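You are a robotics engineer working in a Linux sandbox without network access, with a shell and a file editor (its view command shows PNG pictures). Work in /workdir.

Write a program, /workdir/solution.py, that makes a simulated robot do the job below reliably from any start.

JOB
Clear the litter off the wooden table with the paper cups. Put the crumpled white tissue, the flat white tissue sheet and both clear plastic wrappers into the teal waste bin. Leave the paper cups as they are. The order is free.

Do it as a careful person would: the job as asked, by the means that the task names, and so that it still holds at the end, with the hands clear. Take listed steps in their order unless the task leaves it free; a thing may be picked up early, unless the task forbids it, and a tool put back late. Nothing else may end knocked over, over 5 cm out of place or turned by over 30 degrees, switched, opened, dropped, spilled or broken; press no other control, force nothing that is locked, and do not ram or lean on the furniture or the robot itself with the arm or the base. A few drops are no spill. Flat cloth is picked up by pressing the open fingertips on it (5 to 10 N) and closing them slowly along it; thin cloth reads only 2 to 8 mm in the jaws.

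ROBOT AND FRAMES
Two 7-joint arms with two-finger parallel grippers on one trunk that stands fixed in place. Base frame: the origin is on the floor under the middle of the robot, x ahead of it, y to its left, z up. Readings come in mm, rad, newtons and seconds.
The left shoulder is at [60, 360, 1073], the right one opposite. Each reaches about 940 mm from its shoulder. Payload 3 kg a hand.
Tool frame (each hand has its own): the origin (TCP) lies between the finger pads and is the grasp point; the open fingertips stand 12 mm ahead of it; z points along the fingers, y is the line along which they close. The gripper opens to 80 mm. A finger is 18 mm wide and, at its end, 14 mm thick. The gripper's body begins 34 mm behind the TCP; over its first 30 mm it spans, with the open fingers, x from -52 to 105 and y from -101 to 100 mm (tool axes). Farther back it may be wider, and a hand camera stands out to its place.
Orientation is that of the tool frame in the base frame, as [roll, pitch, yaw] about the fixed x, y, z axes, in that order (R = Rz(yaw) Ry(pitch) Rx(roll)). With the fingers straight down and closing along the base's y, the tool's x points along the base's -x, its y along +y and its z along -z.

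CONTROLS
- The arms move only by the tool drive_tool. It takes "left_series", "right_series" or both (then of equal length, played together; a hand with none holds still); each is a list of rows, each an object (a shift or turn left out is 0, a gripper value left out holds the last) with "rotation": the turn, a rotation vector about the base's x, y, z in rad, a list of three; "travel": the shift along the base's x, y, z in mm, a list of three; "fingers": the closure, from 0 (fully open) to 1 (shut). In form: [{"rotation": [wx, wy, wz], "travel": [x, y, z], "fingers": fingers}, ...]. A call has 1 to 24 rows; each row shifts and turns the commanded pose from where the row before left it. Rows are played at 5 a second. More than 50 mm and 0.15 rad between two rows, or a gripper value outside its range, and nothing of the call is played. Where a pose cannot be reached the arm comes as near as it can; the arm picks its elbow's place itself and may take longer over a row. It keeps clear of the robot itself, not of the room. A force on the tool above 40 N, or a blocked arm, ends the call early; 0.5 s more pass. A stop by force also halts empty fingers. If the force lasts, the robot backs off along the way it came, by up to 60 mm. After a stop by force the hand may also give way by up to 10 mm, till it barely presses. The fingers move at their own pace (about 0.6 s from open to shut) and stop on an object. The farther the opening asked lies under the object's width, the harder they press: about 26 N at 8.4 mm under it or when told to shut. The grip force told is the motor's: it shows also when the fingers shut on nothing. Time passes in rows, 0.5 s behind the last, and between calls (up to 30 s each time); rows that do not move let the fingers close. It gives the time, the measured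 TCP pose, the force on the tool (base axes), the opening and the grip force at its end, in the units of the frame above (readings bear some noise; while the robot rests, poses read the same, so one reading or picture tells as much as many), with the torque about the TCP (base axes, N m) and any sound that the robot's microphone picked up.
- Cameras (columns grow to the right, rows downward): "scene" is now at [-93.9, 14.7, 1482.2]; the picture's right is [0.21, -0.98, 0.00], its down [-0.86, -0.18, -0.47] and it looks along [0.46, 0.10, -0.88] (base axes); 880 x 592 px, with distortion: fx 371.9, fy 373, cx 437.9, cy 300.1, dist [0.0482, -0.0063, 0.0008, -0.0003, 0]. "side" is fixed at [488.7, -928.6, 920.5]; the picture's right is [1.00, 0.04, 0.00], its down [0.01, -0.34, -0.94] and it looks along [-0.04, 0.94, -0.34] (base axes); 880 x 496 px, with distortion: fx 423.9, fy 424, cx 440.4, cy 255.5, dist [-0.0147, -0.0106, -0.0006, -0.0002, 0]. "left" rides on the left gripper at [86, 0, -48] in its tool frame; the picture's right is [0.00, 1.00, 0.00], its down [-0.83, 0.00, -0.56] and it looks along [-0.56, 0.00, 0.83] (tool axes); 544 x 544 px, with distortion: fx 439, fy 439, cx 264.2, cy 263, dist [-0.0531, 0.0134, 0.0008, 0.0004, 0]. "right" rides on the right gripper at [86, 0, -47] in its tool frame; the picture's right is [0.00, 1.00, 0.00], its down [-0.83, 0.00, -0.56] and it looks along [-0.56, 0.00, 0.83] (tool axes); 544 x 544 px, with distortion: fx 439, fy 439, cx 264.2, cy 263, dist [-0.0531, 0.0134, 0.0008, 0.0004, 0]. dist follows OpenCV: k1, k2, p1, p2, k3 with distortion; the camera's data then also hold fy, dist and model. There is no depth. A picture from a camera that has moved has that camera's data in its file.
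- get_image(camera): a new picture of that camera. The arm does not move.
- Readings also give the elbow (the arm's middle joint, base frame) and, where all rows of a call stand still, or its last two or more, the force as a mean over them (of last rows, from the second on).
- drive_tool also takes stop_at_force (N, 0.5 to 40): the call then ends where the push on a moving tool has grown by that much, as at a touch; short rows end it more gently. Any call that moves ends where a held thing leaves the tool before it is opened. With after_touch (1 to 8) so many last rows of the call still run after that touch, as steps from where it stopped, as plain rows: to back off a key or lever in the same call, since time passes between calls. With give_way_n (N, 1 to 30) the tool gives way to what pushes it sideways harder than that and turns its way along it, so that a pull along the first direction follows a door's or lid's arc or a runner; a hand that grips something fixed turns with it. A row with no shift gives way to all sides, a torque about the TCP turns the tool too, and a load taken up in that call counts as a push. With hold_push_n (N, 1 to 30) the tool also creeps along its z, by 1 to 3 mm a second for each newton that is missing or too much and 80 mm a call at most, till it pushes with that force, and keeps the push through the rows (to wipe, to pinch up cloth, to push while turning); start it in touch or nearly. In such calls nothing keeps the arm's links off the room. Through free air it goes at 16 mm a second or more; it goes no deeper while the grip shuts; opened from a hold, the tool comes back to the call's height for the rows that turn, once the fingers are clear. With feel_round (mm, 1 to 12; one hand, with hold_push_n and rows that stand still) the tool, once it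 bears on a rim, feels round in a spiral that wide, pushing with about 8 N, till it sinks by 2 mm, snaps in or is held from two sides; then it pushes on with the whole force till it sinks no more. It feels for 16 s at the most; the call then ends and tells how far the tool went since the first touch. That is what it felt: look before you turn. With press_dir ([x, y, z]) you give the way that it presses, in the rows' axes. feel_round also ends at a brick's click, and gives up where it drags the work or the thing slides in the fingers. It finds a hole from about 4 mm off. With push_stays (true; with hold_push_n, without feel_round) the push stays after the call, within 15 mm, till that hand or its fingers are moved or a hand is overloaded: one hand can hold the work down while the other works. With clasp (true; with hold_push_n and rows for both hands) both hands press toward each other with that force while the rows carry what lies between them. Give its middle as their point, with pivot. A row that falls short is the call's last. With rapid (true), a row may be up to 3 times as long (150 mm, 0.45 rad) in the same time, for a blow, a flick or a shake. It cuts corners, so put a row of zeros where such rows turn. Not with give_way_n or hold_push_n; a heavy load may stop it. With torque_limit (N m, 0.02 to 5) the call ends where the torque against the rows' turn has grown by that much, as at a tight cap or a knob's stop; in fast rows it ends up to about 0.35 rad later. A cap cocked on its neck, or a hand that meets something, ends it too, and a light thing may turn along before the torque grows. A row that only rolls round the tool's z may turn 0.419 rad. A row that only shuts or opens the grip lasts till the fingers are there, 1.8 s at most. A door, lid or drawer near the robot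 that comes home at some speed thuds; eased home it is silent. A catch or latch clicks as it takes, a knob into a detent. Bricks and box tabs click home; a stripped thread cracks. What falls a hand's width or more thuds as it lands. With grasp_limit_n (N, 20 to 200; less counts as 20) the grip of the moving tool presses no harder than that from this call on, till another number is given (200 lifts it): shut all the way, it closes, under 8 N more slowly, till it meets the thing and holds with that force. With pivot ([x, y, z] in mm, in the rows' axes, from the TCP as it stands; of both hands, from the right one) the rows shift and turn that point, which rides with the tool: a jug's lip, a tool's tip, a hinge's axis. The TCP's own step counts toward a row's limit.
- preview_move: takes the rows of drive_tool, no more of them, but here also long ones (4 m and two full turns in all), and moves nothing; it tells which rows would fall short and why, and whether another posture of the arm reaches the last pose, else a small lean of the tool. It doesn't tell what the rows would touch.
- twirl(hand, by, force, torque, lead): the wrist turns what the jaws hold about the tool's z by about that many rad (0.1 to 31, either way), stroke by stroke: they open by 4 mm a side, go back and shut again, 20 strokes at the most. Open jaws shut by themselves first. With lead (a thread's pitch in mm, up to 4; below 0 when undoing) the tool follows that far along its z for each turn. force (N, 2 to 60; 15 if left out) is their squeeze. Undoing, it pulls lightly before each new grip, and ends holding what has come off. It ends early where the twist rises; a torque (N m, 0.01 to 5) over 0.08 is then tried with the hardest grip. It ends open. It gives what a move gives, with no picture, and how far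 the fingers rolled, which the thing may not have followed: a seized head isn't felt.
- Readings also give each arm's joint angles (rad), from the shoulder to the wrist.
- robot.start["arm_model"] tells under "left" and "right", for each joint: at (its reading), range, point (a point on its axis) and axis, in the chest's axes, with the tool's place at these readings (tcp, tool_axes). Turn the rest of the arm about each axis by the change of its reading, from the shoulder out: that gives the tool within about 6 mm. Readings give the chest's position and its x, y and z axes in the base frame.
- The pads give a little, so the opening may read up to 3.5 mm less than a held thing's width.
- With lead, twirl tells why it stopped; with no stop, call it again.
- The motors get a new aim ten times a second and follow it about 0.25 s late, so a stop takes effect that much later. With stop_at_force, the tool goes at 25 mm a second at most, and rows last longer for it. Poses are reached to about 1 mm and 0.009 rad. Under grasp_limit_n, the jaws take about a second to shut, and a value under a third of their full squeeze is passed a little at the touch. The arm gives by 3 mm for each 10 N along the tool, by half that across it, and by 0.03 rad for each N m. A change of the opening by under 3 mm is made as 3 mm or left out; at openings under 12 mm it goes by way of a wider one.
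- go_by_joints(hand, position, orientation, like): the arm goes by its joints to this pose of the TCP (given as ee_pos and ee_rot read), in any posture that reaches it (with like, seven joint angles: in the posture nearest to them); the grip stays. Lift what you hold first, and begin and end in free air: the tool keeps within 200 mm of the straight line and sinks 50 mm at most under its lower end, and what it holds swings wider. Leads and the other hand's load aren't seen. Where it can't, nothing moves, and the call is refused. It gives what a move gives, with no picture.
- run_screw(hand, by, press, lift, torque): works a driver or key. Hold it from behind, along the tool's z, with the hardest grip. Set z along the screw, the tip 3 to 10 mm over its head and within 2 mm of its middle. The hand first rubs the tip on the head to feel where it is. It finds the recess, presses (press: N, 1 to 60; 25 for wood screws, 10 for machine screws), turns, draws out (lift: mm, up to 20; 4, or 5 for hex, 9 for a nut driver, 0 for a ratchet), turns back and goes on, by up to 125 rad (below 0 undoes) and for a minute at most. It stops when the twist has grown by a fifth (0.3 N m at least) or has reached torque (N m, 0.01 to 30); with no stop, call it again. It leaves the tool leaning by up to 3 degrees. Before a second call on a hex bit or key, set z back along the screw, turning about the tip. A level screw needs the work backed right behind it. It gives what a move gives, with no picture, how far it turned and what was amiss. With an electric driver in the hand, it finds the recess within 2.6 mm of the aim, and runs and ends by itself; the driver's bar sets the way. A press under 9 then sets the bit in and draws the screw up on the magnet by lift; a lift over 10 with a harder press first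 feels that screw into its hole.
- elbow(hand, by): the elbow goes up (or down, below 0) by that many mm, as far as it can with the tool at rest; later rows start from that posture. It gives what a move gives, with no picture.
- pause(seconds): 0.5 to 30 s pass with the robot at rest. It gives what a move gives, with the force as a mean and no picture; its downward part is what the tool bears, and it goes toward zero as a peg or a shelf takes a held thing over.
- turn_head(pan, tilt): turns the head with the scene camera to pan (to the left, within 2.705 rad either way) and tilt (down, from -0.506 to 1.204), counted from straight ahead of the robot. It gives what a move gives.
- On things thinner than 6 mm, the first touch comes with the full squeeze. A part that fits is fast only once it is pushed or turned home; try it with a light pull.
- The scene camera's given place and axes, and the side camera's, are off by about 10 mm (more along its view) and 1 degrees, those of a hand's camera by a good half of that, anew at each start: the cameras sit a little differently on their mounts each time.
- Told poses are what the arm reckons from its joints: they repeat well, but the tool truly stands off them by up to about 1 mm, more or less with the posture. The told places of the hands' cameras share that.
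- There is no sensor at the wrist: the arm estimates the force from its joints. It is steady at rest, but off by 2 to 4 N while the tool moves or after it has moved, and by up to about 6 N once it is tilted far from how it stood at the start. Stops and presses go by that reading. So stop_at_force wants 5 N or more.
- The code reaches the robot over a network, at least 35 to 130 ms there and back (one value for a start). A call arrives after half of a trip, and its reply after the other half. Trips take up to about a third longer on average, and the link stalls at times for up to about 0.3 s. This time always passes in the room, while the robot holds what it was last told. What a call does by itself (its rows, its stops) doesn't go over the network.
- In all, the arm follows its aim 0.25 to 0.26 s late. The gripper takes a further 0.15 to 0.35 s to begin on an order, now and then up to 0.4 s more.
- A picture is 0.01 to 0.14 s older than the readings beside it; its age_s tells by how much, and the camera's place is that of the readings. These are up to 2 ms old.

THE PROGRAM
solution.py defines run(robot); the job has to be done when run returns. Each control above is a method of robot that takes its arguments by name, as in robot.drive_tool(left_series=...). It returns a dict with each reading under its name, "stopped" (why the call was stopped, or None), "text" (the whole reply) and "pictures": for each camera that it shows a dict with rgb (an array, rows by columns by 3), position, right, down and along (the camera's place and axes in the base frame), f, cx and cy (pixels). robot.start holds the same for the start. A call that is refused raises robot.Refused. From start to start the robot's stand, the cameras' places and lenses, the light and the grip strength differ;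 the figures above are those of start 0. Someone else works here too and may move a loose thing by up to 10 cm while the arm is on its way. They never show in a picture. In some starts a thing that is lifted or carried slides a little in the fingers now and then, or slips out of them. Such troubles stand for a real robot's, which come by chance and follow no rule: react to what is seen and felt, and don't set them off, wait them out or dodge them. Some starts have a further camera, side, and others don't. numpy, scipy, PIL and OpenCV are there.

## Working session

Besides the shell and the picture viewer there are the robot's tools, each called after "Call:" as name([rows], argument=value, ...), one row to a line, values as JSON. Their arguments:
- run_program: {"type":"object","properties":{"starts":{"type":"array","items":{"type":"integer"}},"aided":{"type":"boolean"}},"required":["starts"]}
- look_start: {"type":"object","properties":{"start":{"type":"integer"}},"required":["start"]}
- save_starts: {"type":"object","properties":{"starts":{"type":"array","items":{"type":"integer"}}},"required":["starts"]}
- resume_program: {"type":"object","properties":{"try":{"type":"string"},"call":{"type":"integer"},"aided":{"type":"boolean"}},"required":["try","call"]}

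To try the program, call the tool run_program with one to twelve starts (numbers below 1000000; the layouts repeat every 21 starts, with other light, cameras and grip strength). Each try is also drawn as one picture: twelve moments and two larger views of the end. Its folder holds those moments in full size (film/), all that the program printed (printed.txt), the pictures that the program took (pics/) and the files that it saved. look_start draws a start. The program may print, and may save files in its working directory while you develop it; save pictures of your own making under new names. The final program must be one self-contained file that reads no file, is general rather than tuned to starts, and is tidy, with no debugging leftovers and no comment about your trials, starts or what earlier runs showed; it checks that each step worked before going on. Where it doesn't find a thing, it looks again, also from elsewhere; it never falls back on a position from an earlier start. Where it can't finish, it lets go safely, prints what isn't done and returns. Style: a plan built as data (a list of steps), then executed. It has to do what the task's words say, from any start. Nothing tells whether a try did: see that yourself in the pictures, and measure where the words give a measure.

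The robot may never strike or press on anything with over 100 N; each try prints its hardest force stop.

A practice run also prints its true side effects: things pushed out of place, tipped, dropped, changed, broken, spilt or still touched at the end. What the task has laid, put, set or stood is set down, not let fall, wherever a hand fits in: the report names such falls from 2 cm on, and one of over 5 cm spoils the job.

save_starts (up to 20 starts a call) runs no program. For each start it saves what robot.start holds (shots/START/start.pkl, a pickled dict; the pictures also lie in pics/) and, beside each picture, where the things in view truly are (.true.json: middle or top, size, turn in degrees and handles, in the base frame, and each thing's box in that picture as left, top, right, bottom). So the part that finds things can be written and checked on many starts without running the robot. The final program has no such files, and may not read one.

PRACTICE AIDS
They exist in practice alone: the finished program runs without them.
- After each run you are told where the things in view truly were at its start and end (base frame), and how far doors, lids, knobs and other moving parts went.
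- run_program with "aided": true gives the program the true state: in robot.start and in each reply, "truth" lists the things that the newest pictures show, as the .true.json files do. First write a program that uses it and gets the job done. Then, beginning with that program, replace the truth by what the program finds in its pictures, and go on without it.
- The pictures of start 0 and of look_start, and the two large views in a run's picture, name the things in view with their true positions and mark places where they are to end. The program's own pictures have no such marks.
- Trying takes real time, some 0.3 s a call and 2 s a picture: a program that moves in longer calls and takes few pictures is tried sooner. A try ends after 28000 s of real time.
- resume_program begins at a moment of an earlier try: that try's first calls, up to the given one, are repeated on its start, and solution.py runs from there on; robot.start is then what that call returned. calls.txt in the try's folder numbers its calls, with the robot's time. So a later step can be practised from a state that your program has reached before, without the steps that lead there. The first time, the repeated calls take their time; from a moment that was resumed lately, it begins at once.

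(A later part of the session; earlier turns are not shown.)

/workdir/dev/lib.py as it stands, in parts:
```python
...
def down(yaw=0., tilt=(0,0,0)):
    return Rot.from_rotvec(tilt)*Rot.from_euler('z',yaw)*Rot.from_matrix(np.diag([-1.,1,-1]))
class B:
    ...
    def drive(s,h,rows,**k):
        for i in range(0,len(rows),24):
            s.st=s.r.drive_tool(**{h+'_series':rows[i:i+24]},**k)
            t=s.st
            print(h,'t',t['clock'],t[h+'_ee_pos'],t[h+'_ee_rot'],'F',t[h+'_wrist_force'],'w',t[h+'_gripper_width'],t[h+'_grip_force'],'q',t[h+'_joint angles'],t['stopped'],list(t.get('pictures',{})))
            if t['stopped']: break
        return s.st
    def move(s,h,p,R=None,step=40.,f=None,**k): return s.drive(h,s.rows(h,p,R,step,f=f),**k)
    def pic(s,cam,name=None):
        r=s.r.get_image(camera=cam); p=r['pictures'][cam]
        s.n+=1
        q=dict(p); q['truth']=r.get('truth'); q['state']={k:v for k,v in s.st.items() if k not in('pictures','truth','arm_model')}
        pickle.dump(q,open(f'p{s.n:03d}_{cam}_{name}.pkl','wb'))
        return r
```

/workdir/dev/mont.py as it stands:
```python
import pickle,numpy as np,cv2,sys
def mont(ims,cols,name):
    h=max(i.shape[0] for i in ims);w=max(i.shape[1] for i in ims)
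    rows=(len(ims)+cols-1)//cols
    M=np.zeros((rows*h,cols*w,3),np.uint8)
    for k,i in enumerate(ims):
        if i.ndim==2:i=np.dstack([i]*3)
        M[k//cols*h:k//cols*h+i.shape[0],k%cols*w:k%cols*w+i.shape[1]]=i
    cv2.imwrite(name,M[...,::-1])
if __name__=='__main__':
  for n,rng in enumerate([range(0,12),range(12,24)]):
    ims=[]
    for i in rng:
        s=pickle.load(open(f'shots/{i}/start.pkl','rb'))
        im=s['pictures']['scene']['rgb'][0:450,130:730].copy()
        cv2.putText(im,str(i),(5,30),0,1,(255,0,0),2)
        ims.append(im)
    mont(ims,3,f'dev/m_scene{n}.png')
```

View /workdir/runs/003_start0/film.png

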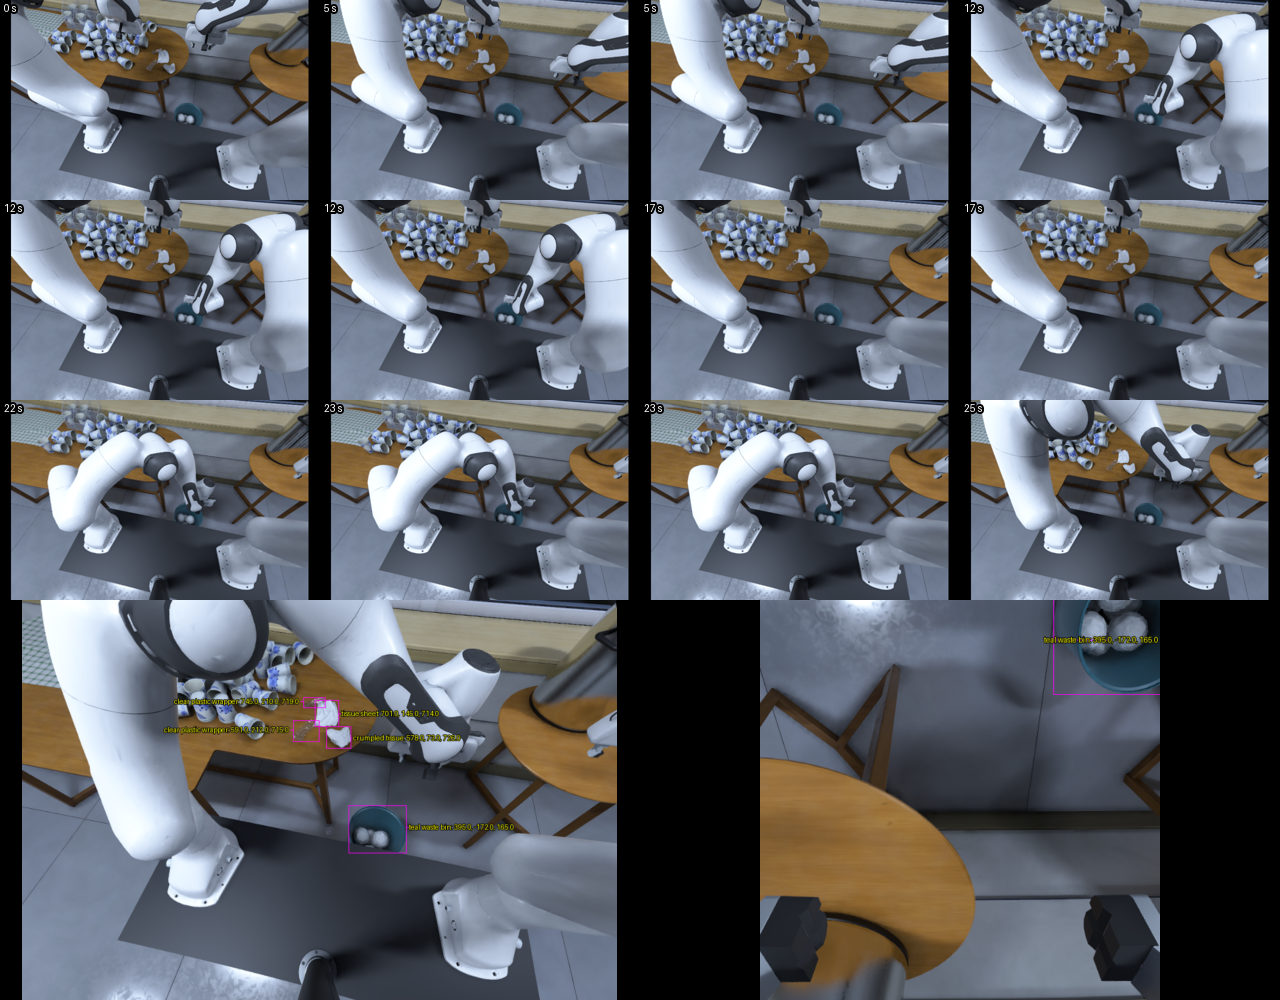

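View /workdir/dev/o.png

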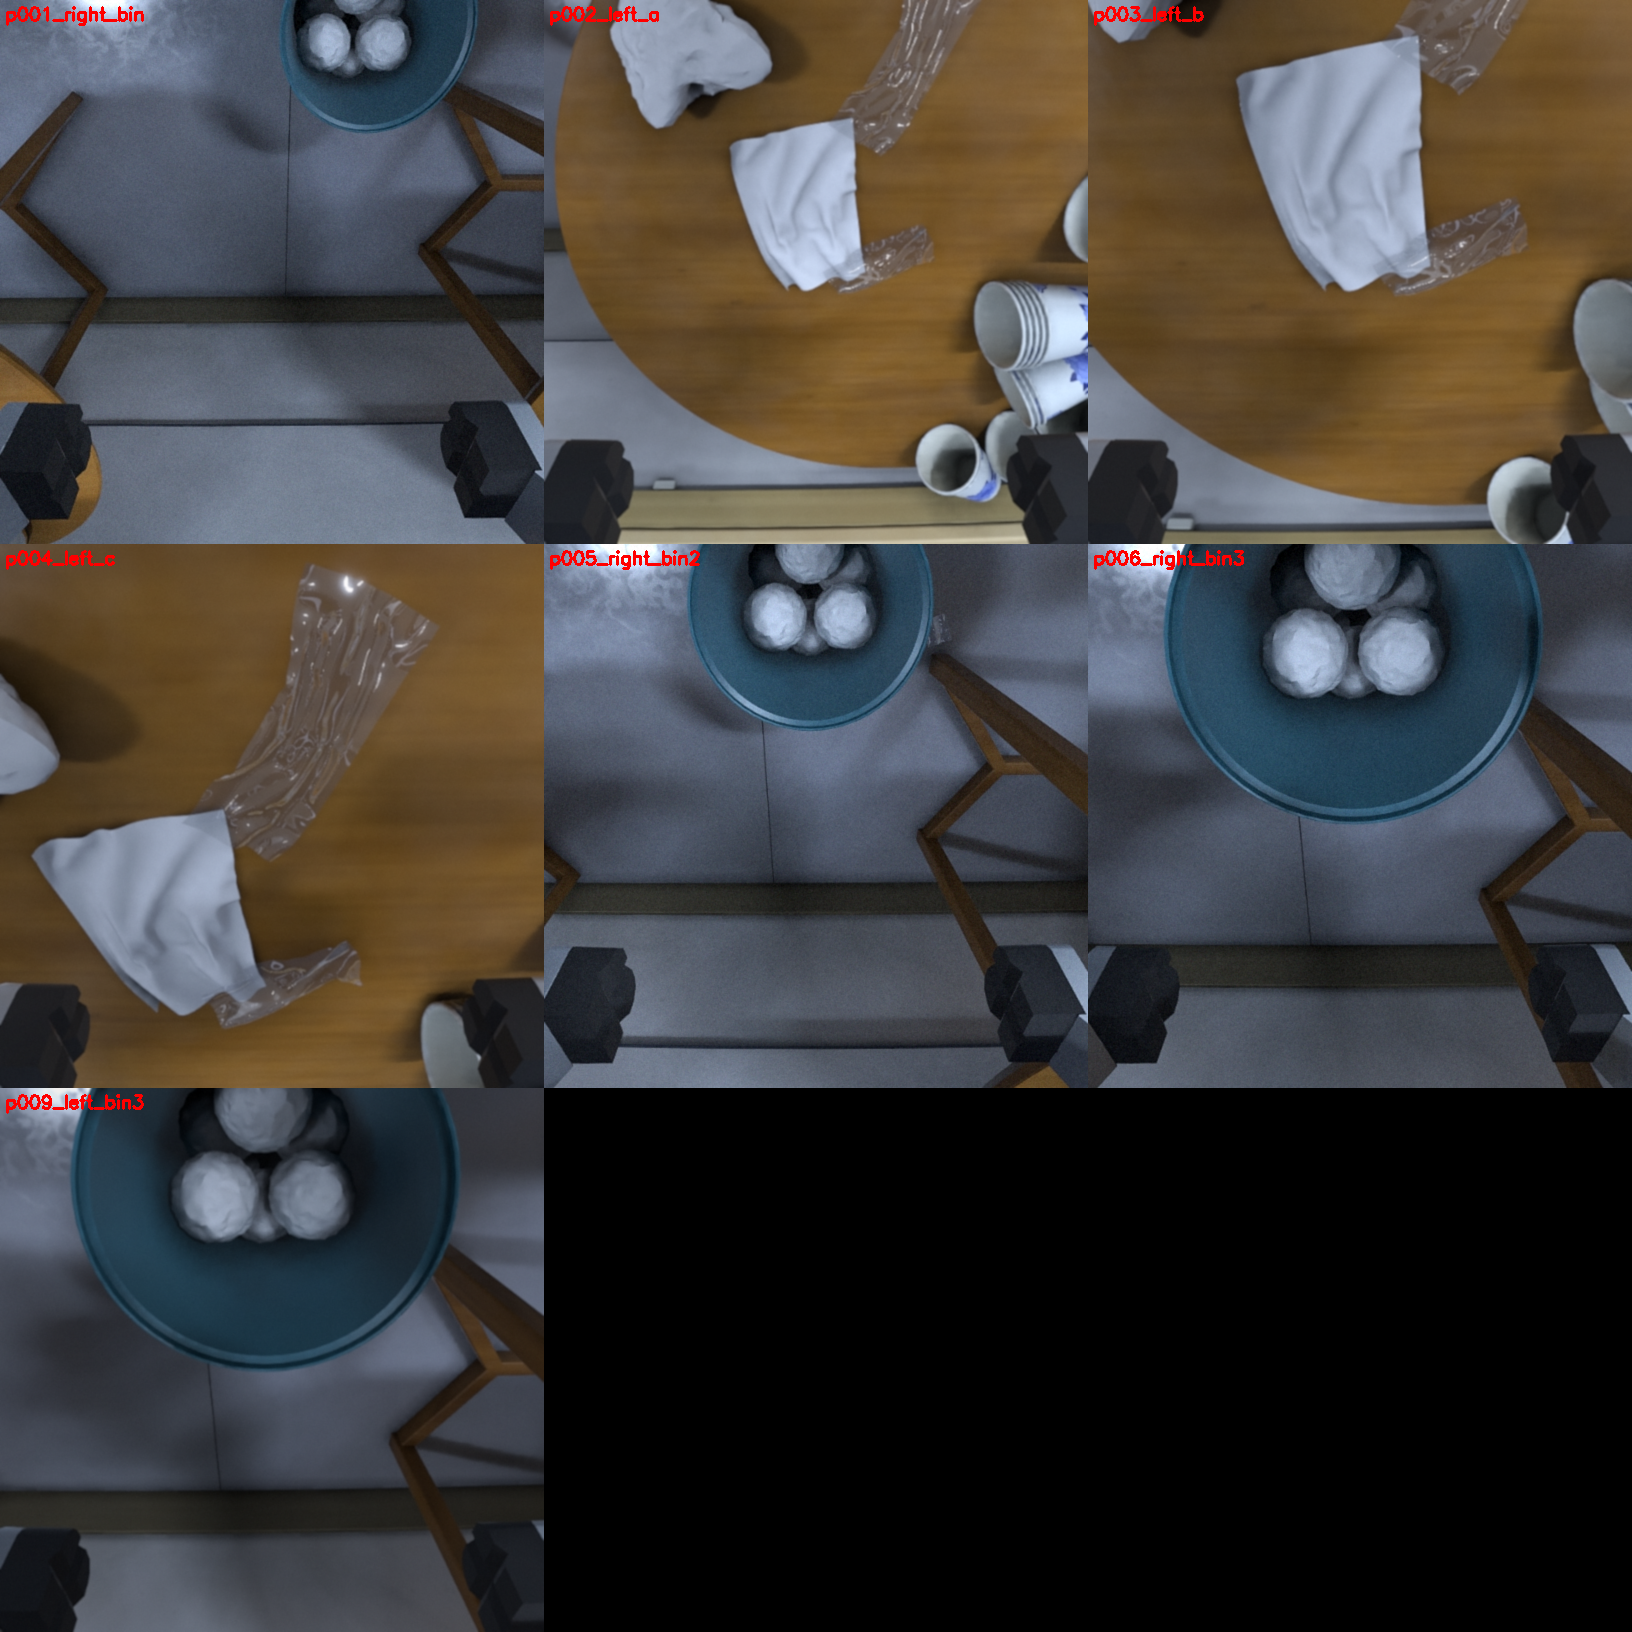

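```bash
cd /workdir; cat dev/lib.py > solution.py; cat >> solution.py <<'E'
def run(robot):
    b=B(robot)
    T={}
    for t in robot.start['truth']:
        T.setdefault(t['name'],[]).append(t)
    binp=np.array(T['teal waste bin'][0]['centre'])
    b.move('right',[330,-560,1050],down(0))
    W=sorted(T['clear plastic wrapper'],key=lambda t:t['centre'][0])
    def axis(t):
        c=np.array(t.get('own_corners',t['corners']))[:,:2];c-=c.mean(0)
        v=np.linalg.svd(c)[2][0];return np.arctan2(v[1],v[0])
    def wrap(a): return (a+np.pi/2)%np.pi-np.pi/2
    jobs=[('w1',W[0],wrap(axis(W[0])),0.),('w2',W[1],wrap(axis(W[1])),0.25),('cr',T['crumpled tissue'][0],wrap(axis(T['crumpled tissue'][0])),0),('sh',T['tissue sheet'][0],wrap(axis(T['tissue sheet'][0])+np.pi/2),0.)]
    for name,t,yaw,f in jobs:
        print('=====',name,t,yaw)
        c=np.array(t['centre']);R=down(yaw)
        b.move('left',[c[0],c[1],900],R,f=f)
        b.move('left',[c[0],c[1],765],R);b.pic('left',name+'_pre')
        b.drive('left',[{'travel':[0,0,-3]}]*20,stop_at_force=5)
        b.pic('left',name+'_touch')
        b.drive('left',[{'fingers':x} for x in np.linspace(f,1,14)]+[{},{}],hold_push_n=6)
        b.pic('left',name+'_shut')
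        b.move('left',[c[0],c[1],780],R,step=10)
        b.move('left',[c[0],c[1],880],R,step=25)
        b.pic('left',name+'_lift');b.pic('side',name+'_lift')
        b.move('left',[binp[0],binp[1],880],down(0),step=30)
        b.move('left',[binp[0],binp[1],450],down(0),step=30)
        b.pic('left',name+'_bin');b.pic('side',name+'_bin')
        r=b.drive('left',[{'fingers':0}]+[{}]*5);print([l for l in r['text'].split('\n') if 'sound' in l.lower()])
        r=b.pic('left',name+'_rel');print([(x['name'],x['centre']) for x in r['truth'] if 'cup' not in x['name']])
        b.move('left',[binp[0],binp[1],900],down(0))
E
```

```text
(no output)
```

Call:
run_program(starts=[0], aided=true)

```text
start 0: the program ran to its end; ended at 130 s after 73 calls; force stops 1, the hardest at 40 N; side effects: none; picture: runs/004_start0/film.png
truly, at the start (base frame, mm): crumpled tissue middle [578.0, 73.0, 726.0]; teal waste bin middle [395.0, -172.0, 165.0], turned -90.0 degrees; clear plastic wrapper middle [591.0, 212.0, 715.0], its own corners [[547.0, 254.0, 724.0], [530.0, 212.0, 711.0], [628.0, 163.0, 718.0], [652.0, 202.0, 716.0]], 79% lying open; tissue sheet middle [701.0, 145.0, 714.0], its own corners [[626.0, 180.0, 711.0], [643.0, 95.0, 722.0], [771.0, 131.0, 720.0], [760.0, 198.0, 710.0]], 90% lying open; clear plastic wrapper middle [745.0, 210.0, 719.0], its own corners [[737.0, 253.0, 726.0], [704.0, 238.0, 725.0], [750.0, 160.0, 722.0], [771.0, 176.0, 713.0]], 73% lying open; paper cup middle [543.0, 414.0, 743.0], turned 153.0 degrees; paper cup middle [545.0, 418.0, 742.0], turned 153.0 degrees; paper cup middle [548.0, 423.0, 742.0], turned 153.0 degrees; paper cup middle [551.0, 428.0, 741.0], turned 153.0 degrees; paper cup middle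 [696.0, 404.0, 741.0], turned -22.0 degrees; paper cup middle [598.0, 532.0, 758.0], turned -56.0 degrees; paper cup middle [598.0, 532.0, 753.0], turned -56.0 degrees; paper cup middle [705.0, 488.0, 742.0], turned -117.0 degrees; paper cup middle [713.0, 484.0, 742.0], turned 80.0 degrees; paper cup middle [721.0, 481.0, 741.0], turned -145.0 degrees; paper cup middle [730.0, 554.0, 795.0], turned -175.0 degrees
truly, at the end (base frame, mm): crumpled tissue middle [404.0, -159.0, 195.0]; teal waste bin middle [395.0, -172.0, 165.0], turned -90.0 degrees; clear plastic wrapper middle [372.0, -203.0, 144.0], its own corners [[351.0, -254.0, 147.0], [339.0, -231.0, 158.0], [379.0, -151.0, 149.0], [415.0, -167.0, 145.0]], 41% lying open; tissue sheet middle [378.0, -154.0, 215.0], its own corners [[344.0, -199.0, 196.0], [408.0, -188.0, 211.0], [416.0, -106.0, 215.0], [351.0, -101.0, 182.0]], 53% lying open; clear plastic wrapper middle [377.0, -218.0, 153.0], its own corners [[396.0, -174.0, 161.0], [361.0, -200.0, 177.0], [357.0, -256.0, 134.0], [384.0, -256.0, 136.0]], 30% lying open
= sh {'name': 'tissue sheet', 'centre': [701.0, 145.0, 714.0], 'corners': [[772.0, 131.0, 716.0], [760.0, 198.0, 710.0], [626.0, 180.0, 711.0], [643.0, 95.0, 722.0]], 'top_z': 723.0, 'own_corners': [[626.0, 180.0, 711.0], [643.0, 95.0, 722.0], [771.0, 131.0, 720.0], [760.0, 198.0, 710.0]], 'lies_open': 0.9} -1.3577901864566324
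left t 97.0 [701.4, 145.2, 899.0] [-3.14, 0.0, 1.779] F [-0.6, -0.3, 1.2] w 80.0 0.0 q [0.119, 0.597, 0.237, 1.689, -0.171, 0.878, -0.937] None []
left t 99.2 [700.9, 145.4, 766.6] [3.14, -0.002, 1.782] F [-0.4, -1.0, -0.4] w 80.0 0.0 q [0.152, 0.836, 0.188, 1.656, -0.23, 0.67, -0.897] None []
left t 103.1 [701.5, 145.6, 723.5] [3.14, -0.002, 1.782] F [-0.2, -0.5, 0.7] w 80.0 0.0 q [0.164, 0.932, 0.173, 1.609, -0.243, 0.621, -0.892] stopped in row 16 (left hand): the force on the tool changed by as much as was asked; the commanded pose now lies on the row's line, as far along as the tool got []
left t 112.4 [702.0, 145.3, 723.3] [3.133, 0.0, 1.787] F [-1.4, 1.1, 6.5] w 1.8 25.4 q [0.166, 0.932, 0.171, 1.611, -0.246, 0.611, -0.885] None []
left t 114.3 [699.9, 145.5, 777.2] [-3.138, 0.0, 1.787] F [-0.3, -0.2, 0.6] w 1.8 25.4 q [0.145, 0.813, 0.197, 1.667, -0.225, 0.686, -0.895] None []
left t 116.0 [700.3, 144.9, 879.2] [-3.14, -0.002, 1.778] F [-0.5, 0.0, -0.2] w 1.8 25.2 q [0.113, 0.627, 0.241, 1.698, -0.188, 0.843, -0.927] None []
left t 119.9 [394.3, -172.3, 881.3] [-3.138, 0.002, 3.138] F [-1.2, -1.1, -0.6] w 1.8 25.3 q [0.867, 0.485, 0.15, 1.916, -0.103, 0.742, 1.073] None []
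left t 123.5 [394.9, -172.7, 449.5] [-3.14, 0.0, -3.14] F [0.0, -0.6, 0.0] w 1.8 25.2 q [0.956, 1.621, 0.058, 1.108, -0.138, 0.414, 1.082] None []
left t 126.5 [394.6, -171.6, 449.6] [3.142, -0.002, -3.14] F [-0.1, 0.3, 0.6] w 79.8 0.1 q [0.956, 1.62, 0.058, 1.114, -0.138, 0.414, 1.082] None []
[]
[('crumpled tissue', [404.0, -159.0, 195.0]), ('teal waste bin', [395.0, -172.0, 165.0]), ('clear plastic wrapper', [372.0, -203.0, 144.0]), ('tissue sheet', [378.0, -154.0, 215.0]), ('clear plastic wrapper', [377.0, -218.0, 153.0]), ('crumpled paper ball', [334.0, -172.0, 159.0]), ('crumpled paper ball', [429.0, -225.0, 159.0]), ('crumpled paper ball', [427.0, -119.0, 154.0]), ('crumpled paper ball', [363.0, -222.0, 98.0]), ('crumpled paper ball', [456.0, -174.0, 96.0]), ('crumpled paper ball', [364.0, -118.0, 94.0])]
left t 130.4 [395.0, -172.2, 898.2] [3.142, 0.0, -3.14] F [-0.1, 0.1, -0.4] w 79.8 0.0 q [0.874, 0.459, 0.145, 1.908, -0.091, 0.782, 1.07] None []
```

```bash
cd /workdir; cut -c1-260 runs/004_start0/printed.txt | sed 's/ q \[[^]]*\]//' | head -48; cd dev; cat > showp.py <<'E'
import sys,glob,pickle,cv2
from mont import mont
ims=[]
sc=float(sys.argv[3]) if len(sys.argv)>3 else 1
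for f in sorted(sum([glob.glob(g) for g in sys.argv[1].split(',')],[])):
    p=pickle.load(open(f,'rb'));im=cv2.resize(p['rgb'],None,fx=sc,fy=sc,interpolation=cv2.INTER_AREA);cv2.putText(im,f.split('/')[-1][:-4],(5,15),0,.45,(255,0,0),1);ims.append(im)
mont(ims,int(sys.argv[2]),'o.png')
E
python3 showp.py '../runs/004_start0/p*_left*.pkl' 6 0.55
```

```text
right t 3.6 [329.2, -559.1, 1050.4] [3.14, 0.002, -3.141] F [-0.2, -0.7, 1.2] w 80.0 0.1 None []
===== w1 {'name': 'clear plastic wrapper', 'centre': [591.0, 212.0, 715.0], 'corners': [[652.0, 202.0, 716.0], [547.0, 254.0, 724.0], [530.0, 212.0, 711.0], [628.0, 163.0, 718.0]], 'top_z': 725.0, 'own_corners': [[547.0, 254.0, 724.0], [530.0, 212.0, 711.0], [
left t 5.7 [590.6, 213.1, 899.6] [-3.141, 0.004, 2.683] F [-1.3, -0.3, 0.5] w 80.0 0.0 None []
left t 7.9 [591.3, 210.7, 766.1] [-3.141, 0.0, 2.683] F [-1.3, -0.7, 0.9] w 80.0 0.1 None []
left t 11.9 [591.0, 211.6, 722.4] [-3.141, -0.002, 2.683] F [-0.6, -0.3, 0.8] w 80.0 0.2 stopped in row 16 (left hand): the force on the tool changed by as much as was asked; the commanded pose now lies on t
left t 17.0 [591.0, 211.1, 722.3] [-3.141, 0.0, 2.683] F [-2.0, 0.3, 6.7] w 1.8 25.7 None []
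left t 18.9 [590.7, 212.7, 777.6] [3.14, -0.005, 2.677] F [-0.3, 0.2, -0.6] w 1.8 26.2 None []
left t 20.5 [591.6, 212.1, 880.2] [3.14, -0.007, 2.677] F [0.2, -0.1, -1.1] w 1.8 26.1 None []
left t 24.3 [395.8, -172.2, 879.7] [-3.14, 0.005, 3.14] F [0.7, -0.1, 1.1] w 1.8 25.4 None []
left t 28.7 [393.8, -172.6, 451.1] [3.141, 0.0, -3.135] F [0.2, -0.5, 1.9] w 1.8 26.3 None []
left t 31.3 [393.9, -172.5, 451.0] [3.142, 0.0, -3.136] F [0.1, -0.4, 2.0] w 80.0 0.1 None []
[]
[('crumpled tissue', [578.0, 73.0, 726.0]), ('teal waste bin', [395.0, -172.0, 165.0]), ('clear plastic wrapper', [375.0, -200.0, 150.0]), ('tissue sheet', [701.0, 145.0, 714.0]), ('clear plastic wrapper', [745.0, 210.0, 719.0]), ('crumpled paper ball', [334.0
left t 34.4 [395.2, -172.1, 899.7] [3.14, 0.002, -3.136] F [0.1, -0.1, 0.1] w 80.0 0.0 None []
===== w2 {'name': 'clear plastic wrapper', 'centre': [745.0, 210.0, 719.0], 'corners': [[771.0, 176.0, 713.0], [737.0, 253.0, 726.0], [704.0, 238.0, 725.0], [750.0, 160.0, 722.0]], 'top_z': 736.0, 'own_corners': [[737.0, 253.0, 726.0], [704.0, 238.0, 725.0], [
left t 38.4 [743.8, 208.0, 900.5] [-3.14, -0.003, 2.04] F [0.4, -0.4, -0.2] w 60.0 0.1 None []
left t 40.5 [745.6, 212.1, 764.7] [3.14, 0.005, 2.04] F [-0.2, -1.6, -1.0] w 60.0 0.1 None []
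left t 44.4 [745.6, 212.1, 723.4] [3.141, 0.005, 2.04] F [0.4, -1.2, 1.7] w 60.0 0.0 stopped in row 16 (left hand): the force on the tool changed by as much as was asked; the commanded pose now lies on the 
left t 48.5 [746.6, 211.7, 723.3] [-3.142, 0.005, 2.039] F [-1.8, -0.6, 6.5] w 1.8 25.6 None []
left t 50.4 [744.2, 209.9, 777.4] [3.138, -0.005, 2.04] F [-0.4, -1.4, -0.1] w 1.8 25.8 None []
left t 52.0 [744.6, 210.3, 879.9] [-3.134, 0.002, 2.049] F [-0.1, -0.3, 0.3] w 1.8 26.2 None []
left t 56.4 [395.6, -172.0, 880.1] [3.133, 0.002, 3.14] F [0.9, 0.6, 0.1] w 1.8 25.8 None []
left t 60.0 [396.2, -172.4, 450.5] [-3.14, -0.002, 3.14] F [0.6, -1.1, 1.3] w 1.8 25.3 None []
left t 63.0 [396.0, -171.4, 449.1] [-3.142, -0.003, 3.14] F [-0.4, -0.8, 0.4] w 79.8 0.1 None []
[]
[('crumpled tissue', [578.0, 73.0, 726.0]), ('teal waste bin', [395.0, -172.0, 165.0]), ('clear plastic wrapper', [373.0, -202.0, 146.0]), ('tissue sheet', [726.0, 157.0, 714.0]), ('clear plastic wrapper', [377.0, -216.0, 156.0]), ('crumpled paper ball', [429.
left t 66.2 [395.0, -170.9, 900.9] [-3.136, 0.002, -3.135] F [-0.1, -1.4, -0.1] w 79.8 0.0 None []
===== cr {'name': 'crumpled tissue', 'centre': [578.0, 73.0, 726.0], 'corners': [[621.0, 48.0, 735.0], [588.0, 126.0, 735.0], [534.0, 65.0, 725.0], [565.0, 31.0, 722.0]], 'top_z': 743.0} 1.2981003721803894
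left t 69.0 [577.6, 72.5, 899.8] [3.135, -0.007, -1.845] F [-0.3, -1.5, 0.4] w 79.8 0.1 None []
left t 70.4 [578.2, 73.0, 764.6] [-3.138, 0.004, -1.84] F [0.1, -1.3, 0.3] w 79.8 0.1 None []
left t 74.3 [577.6, 72.9, 722.2] [-3.14, 0.004, -1.841] F [0.2, -0.5, 0.3] w 79.8 0.1 stopped in row 16 (left hand): the force on the tool changed by as much as was asked; the commanded pose now lies on the r
left t 77.2 [578.0, 73.1, 722.3] [3.138, 0.0, -1.843] F [-1.0, 0.4, 1.1] w 43.8 3.5 stopped in row 7 (left hand): the force on the tool passed its limit at 40 N (the readings are from after the stop); the comm
left t 79.2 [578.5, 72.8, 779.7] [3.138, 0.0, -1.843] F [1.2, -0.1, -0.4] w 43.5 1.9 None []
left t 80.8 [577.5, 72.8, 880.8] [-3.133, 0.004, -1.845] F [0.6, -0.2, -0.8] w 43.5 2.7 None []
left t 83.9 [395.0, -172.5, 878.8] [3.138, -0.002, -3.137] F [0.4, -0.2, 0.0] w 43.5 2.8 None []
left t 87.5 [395.3, -172.8, 450.8] [3.138, -0.005, 3.141] F [-0.6, 0.1, 0.5] w 43.5 2.6 None []
left t 90.1 [395.0, -172.3, 450.5] [-3.137, -0.004, -3.141] F [0.4, -0.4, -0.3] w 80.0 0.0 None []
[]
[('crumpled tissue', [404.0, -159.0, 195.0]), ('teal waste bin', [395.0, -172.0, 165.0]), ('clear plastic wrapper', [372.0, -203.0, 144.0]), ('tissue sheet', [726.0, 157.0, 714.0]), ('clear plastic wrapper', [377.0, -218.0, 153.0]), ('crumpled paper ball', [33
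left t 94.0 [394.9, -172.9, 899.6] [3.14, 0.004, 3.14] F [-0.2, -0.3, 0.9] w 80.0 0.1 None []
===== sh {'name': 'tissue sheet', 'centre': [701.0, 145.0, 714.0], 'corners': [[772.0, 131.0, 716.0], [760.0, 198.0, 710.0], [626.0, 180.0, 711.0], [643.0, 95.0, 722.0]], 'top_z': 723.0, 'own_corners': [[626.0, 180.0, 711.0], [643.0, 95.0, 722.0], [771.0, 131.
left t 97.0 [701.4, 145.2, 899.0] [-3.14, 0.0, 1.779] F [-0.6, -0.3, 1.2] w 80.0 0.0 None []
left t 99.2 [700.9, 145.4, 766.6] [3.14, -0.002, 1.782] F [-0.4, -1.0, -0.4] w 80.0 0.0 None []
left t 103.1 [701.5, 145.6, 723.5] [3.14, -0.002, 1.782] F [-0.2, -0.5, 0.7] w 80.0 0.0 stopped in row 16 (left hand): the force on the tool changed by as much as was asked; the commanded pose now lies on t
left t 112.4 [702.0, 145.3, 723.3] [3.133, 0.0, 1.787] F [-1.4, 1.1, 6.5] w 1.8 25.4 None []
left t 114.3 [699.9, 145.5, 777.2] [-3.138, 0.0, 1.787] F [-0.3, -0.2, 0.6] w 1.8 25.4 None []
left t 116.0 [700.3, 144.9, 879.2] [-3.14, -0.002, 1.778] F [-0.5, 0.0, -0.2] w 1.8 25.2 None []
left t 119.9 [394.3, -172.3, 881.3] [-3.138, 0.002, 3.138] F [-1.2, -1.1, -0.6] w 1.8 25.3 None []
```

View /workdir/dev/o.png

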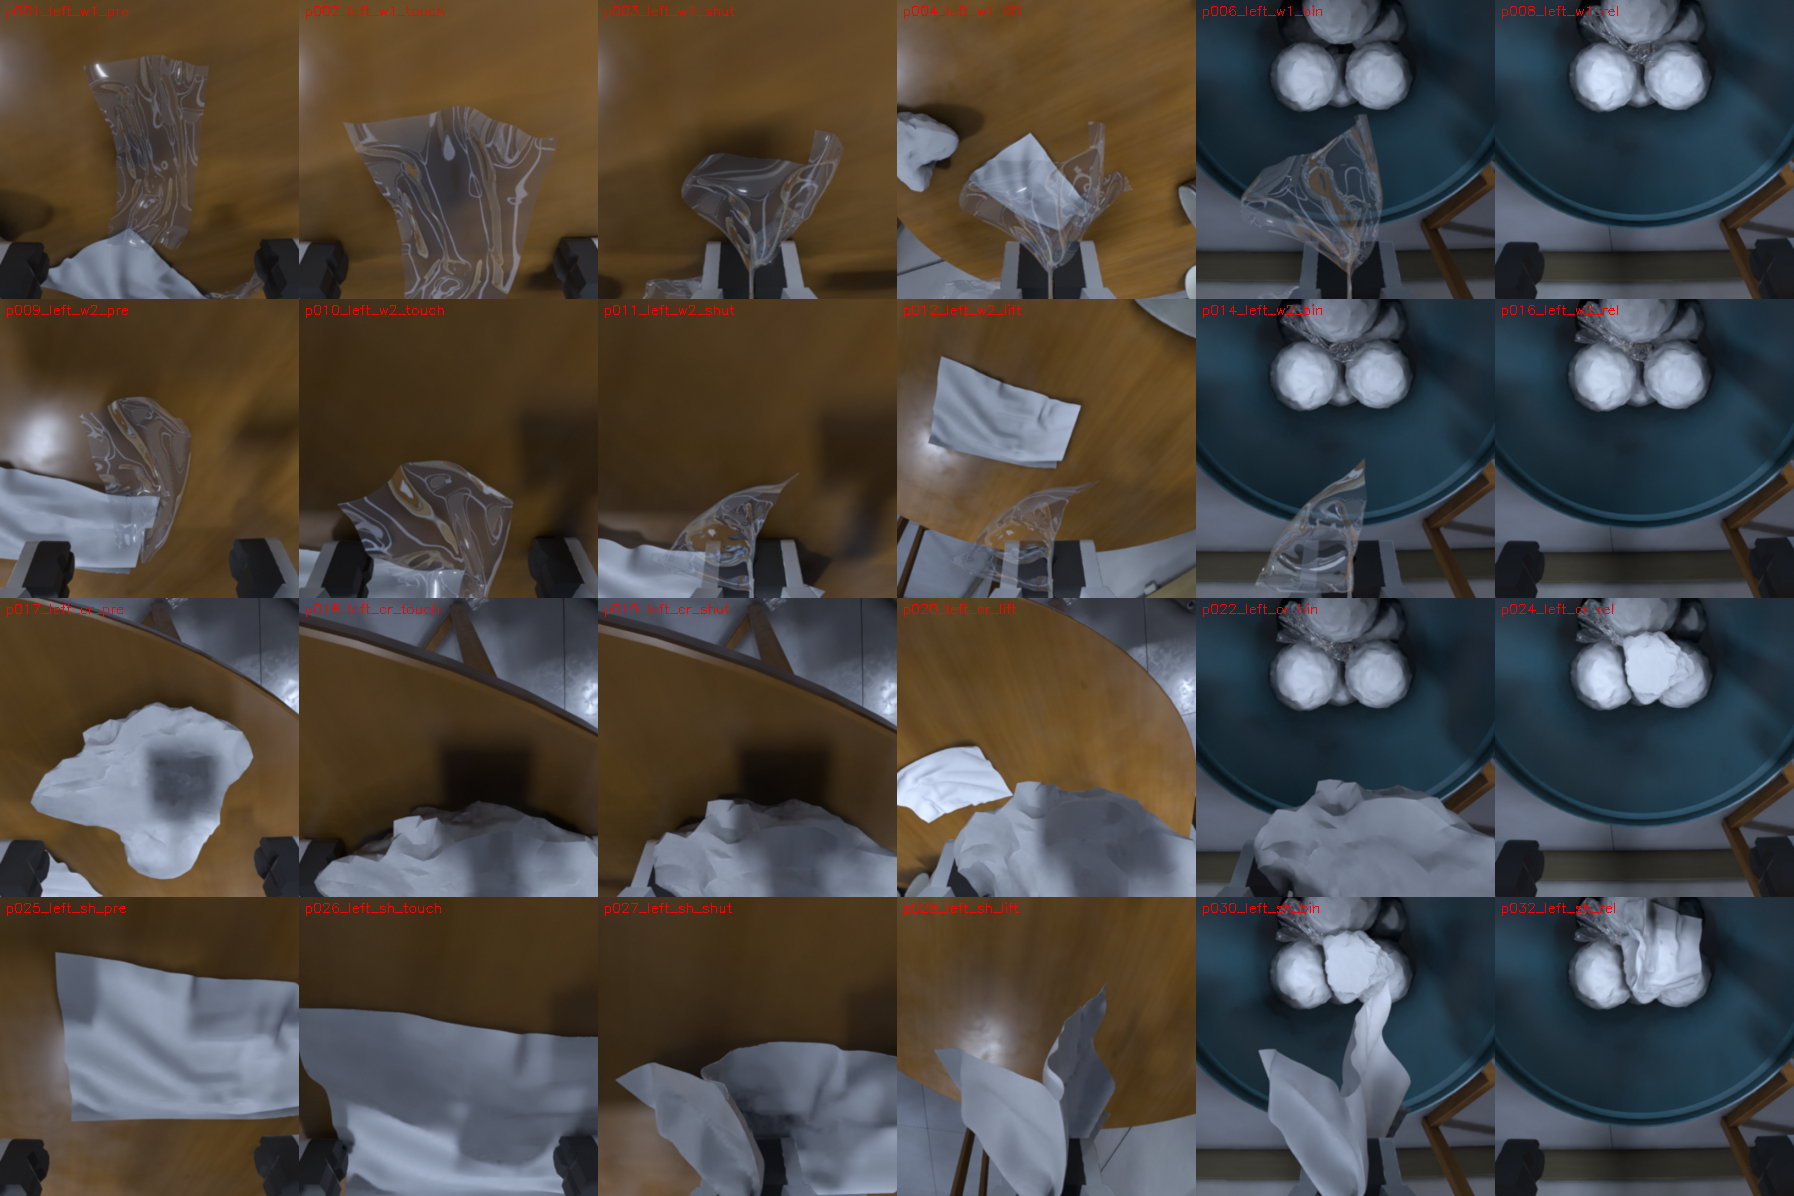

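```bash
cd /workdir; cat dev/lib.py > solution.py; cat >> solution.py <<'E'
def axis(t):
    c=np.array(t.get('own_corners',t['corners']))[:,:2];c=c-c.mean(0)
    v=np.linalg.svd(c)[2][0];return np.arctan2(v[1],v[0])
def wrap(a): return (a+np.pi/2)%np.pi-np.pi/2
def brief(r): return [(x['name'][:8],[int(v) for v in x['centre']]) for x in r['truth'] if 'cup' not in x['name'] and 'ball' not in x['name']]
def run(robot):
    b=B(robot)
    b.move('right',[330,-520,1080],down(0))
    b.move('left',[400,420,1080],down(0))
    b.st=robot.turn_head(pan=0.1,tilt=1.0)
    r=b.pic('scene','first');print('TRUTH',brief(r))
    binp=np.array([t for t in r['truth'] if 'bin' in t['name']][0]['centre'])
    lit=lambda r:[t for t in r['truth'] if ('tissue' in t['name'] or 'wrapper' in t['name']) and t['centre'][2]>650]
    c0=np.mean([t['centre'] for t in lit(r)],0)
    Rv=down(0,(0,0.3,0))
    for k in range(7):
        for j,(dx,dy) in enumerate([(0,-90),(-110,0),(0,90)] if k in(0,2,4) else [(0,0)]):
            b.move('left',[c0[0]-70+dx,c0[1]+dy,1080],Rv); r=b.pic('left',f'sv{k}_{j}');print('TRUTH',brief(r))
        L=lit(r)
        if not L: break
        t=sorted(L,key=lambda t:(['clear plastic wrapper','crumpled tissue','tissue sheet'].index(t['name']),t['centre'][0]))[0]
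        name=t['name'][:2]+str(k)
        yaw=wrap(axis(t)+(np.pi/2 if name[:2]=='ti' else 0));R=down(yaw);c=np.array(t['centre']);f=0 if name[:2]=='cr' else .2
        print('=====',name,c,yaw)
        b.move('left',[c[0],c[1],860],R,f=f);r=b.pic('left',name+'_hi');print('TRUTH',brief(r))
        b.move('left',[c[0],c[1],780],R);r=b.pic('left',name+'_lo');print('TRUTH',brief(r))
        if not any(np.linalg.norm(np.array(x['centre'])-c)<10 for x in lit(r)):
            print('MOVED');b.move('left',[c[0],c[1],900],R);continue
        b.move('left',[c[0],c[1],750],R)
        b.drive('left',[{'travel':[0,0,-2.5]}]*16,stop_at_force=5)
        if name[:2]=='cr':
            b.drive('left',[{'travel':[0,0,4]}]+[{'fingers':x} for x in np.linspace(f,1,10)]+[{},{}])
        else:
            b.drive('left',[{'fingers':x} for x in np.linspace(f,1,14)]+[{},{}],hold_push_n=6)
        s=b.move('left',[c[0],c[1],850],R,step=20)
        r=b.pic('left',name+'_lift');print('TRUTH',brief(r))
        if s['stopped'] or s['left_gripper_width']<.8:
            print('LOST');b.move('left',[c[0],c[1],900],R,f=0);continue
        s=b.move('left',[binp[0],binp[1],850],down(0),step=40)
        if s['stopped']: print('LOST2')
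        r=b.pic('left',name+'_over');print('TRUTH',brief(r))
        if not s['stopped']:
            s=b.move('left',[binp[0],binp[1],460],down(0),step=40)
            if s['stopped']: print('LOST3')
            b.pic('left',name+'_bin')
        r=b.drive('left',[{'fingers':0}]+[{}]*5)
        r=b.pic('left',name+'_rel');print('TRUTH',brief(r))
        b.move('left',[binp[0],binp[1],900],down(0))
    b.move('left',[binp[0]-50,binp[1]+60,900],down(0,(0,.5,0)));b.pic('left','binA')
    b.move('left',[binp[0]+30,binp[1],700],down(0,(0,.5,0)));b.pic('left','binB')
    b.move('left',[binp[0]+30,binp[1],900],down(0))
E
cp solution.py dev/aided1.py
```

```text
(no output)
```

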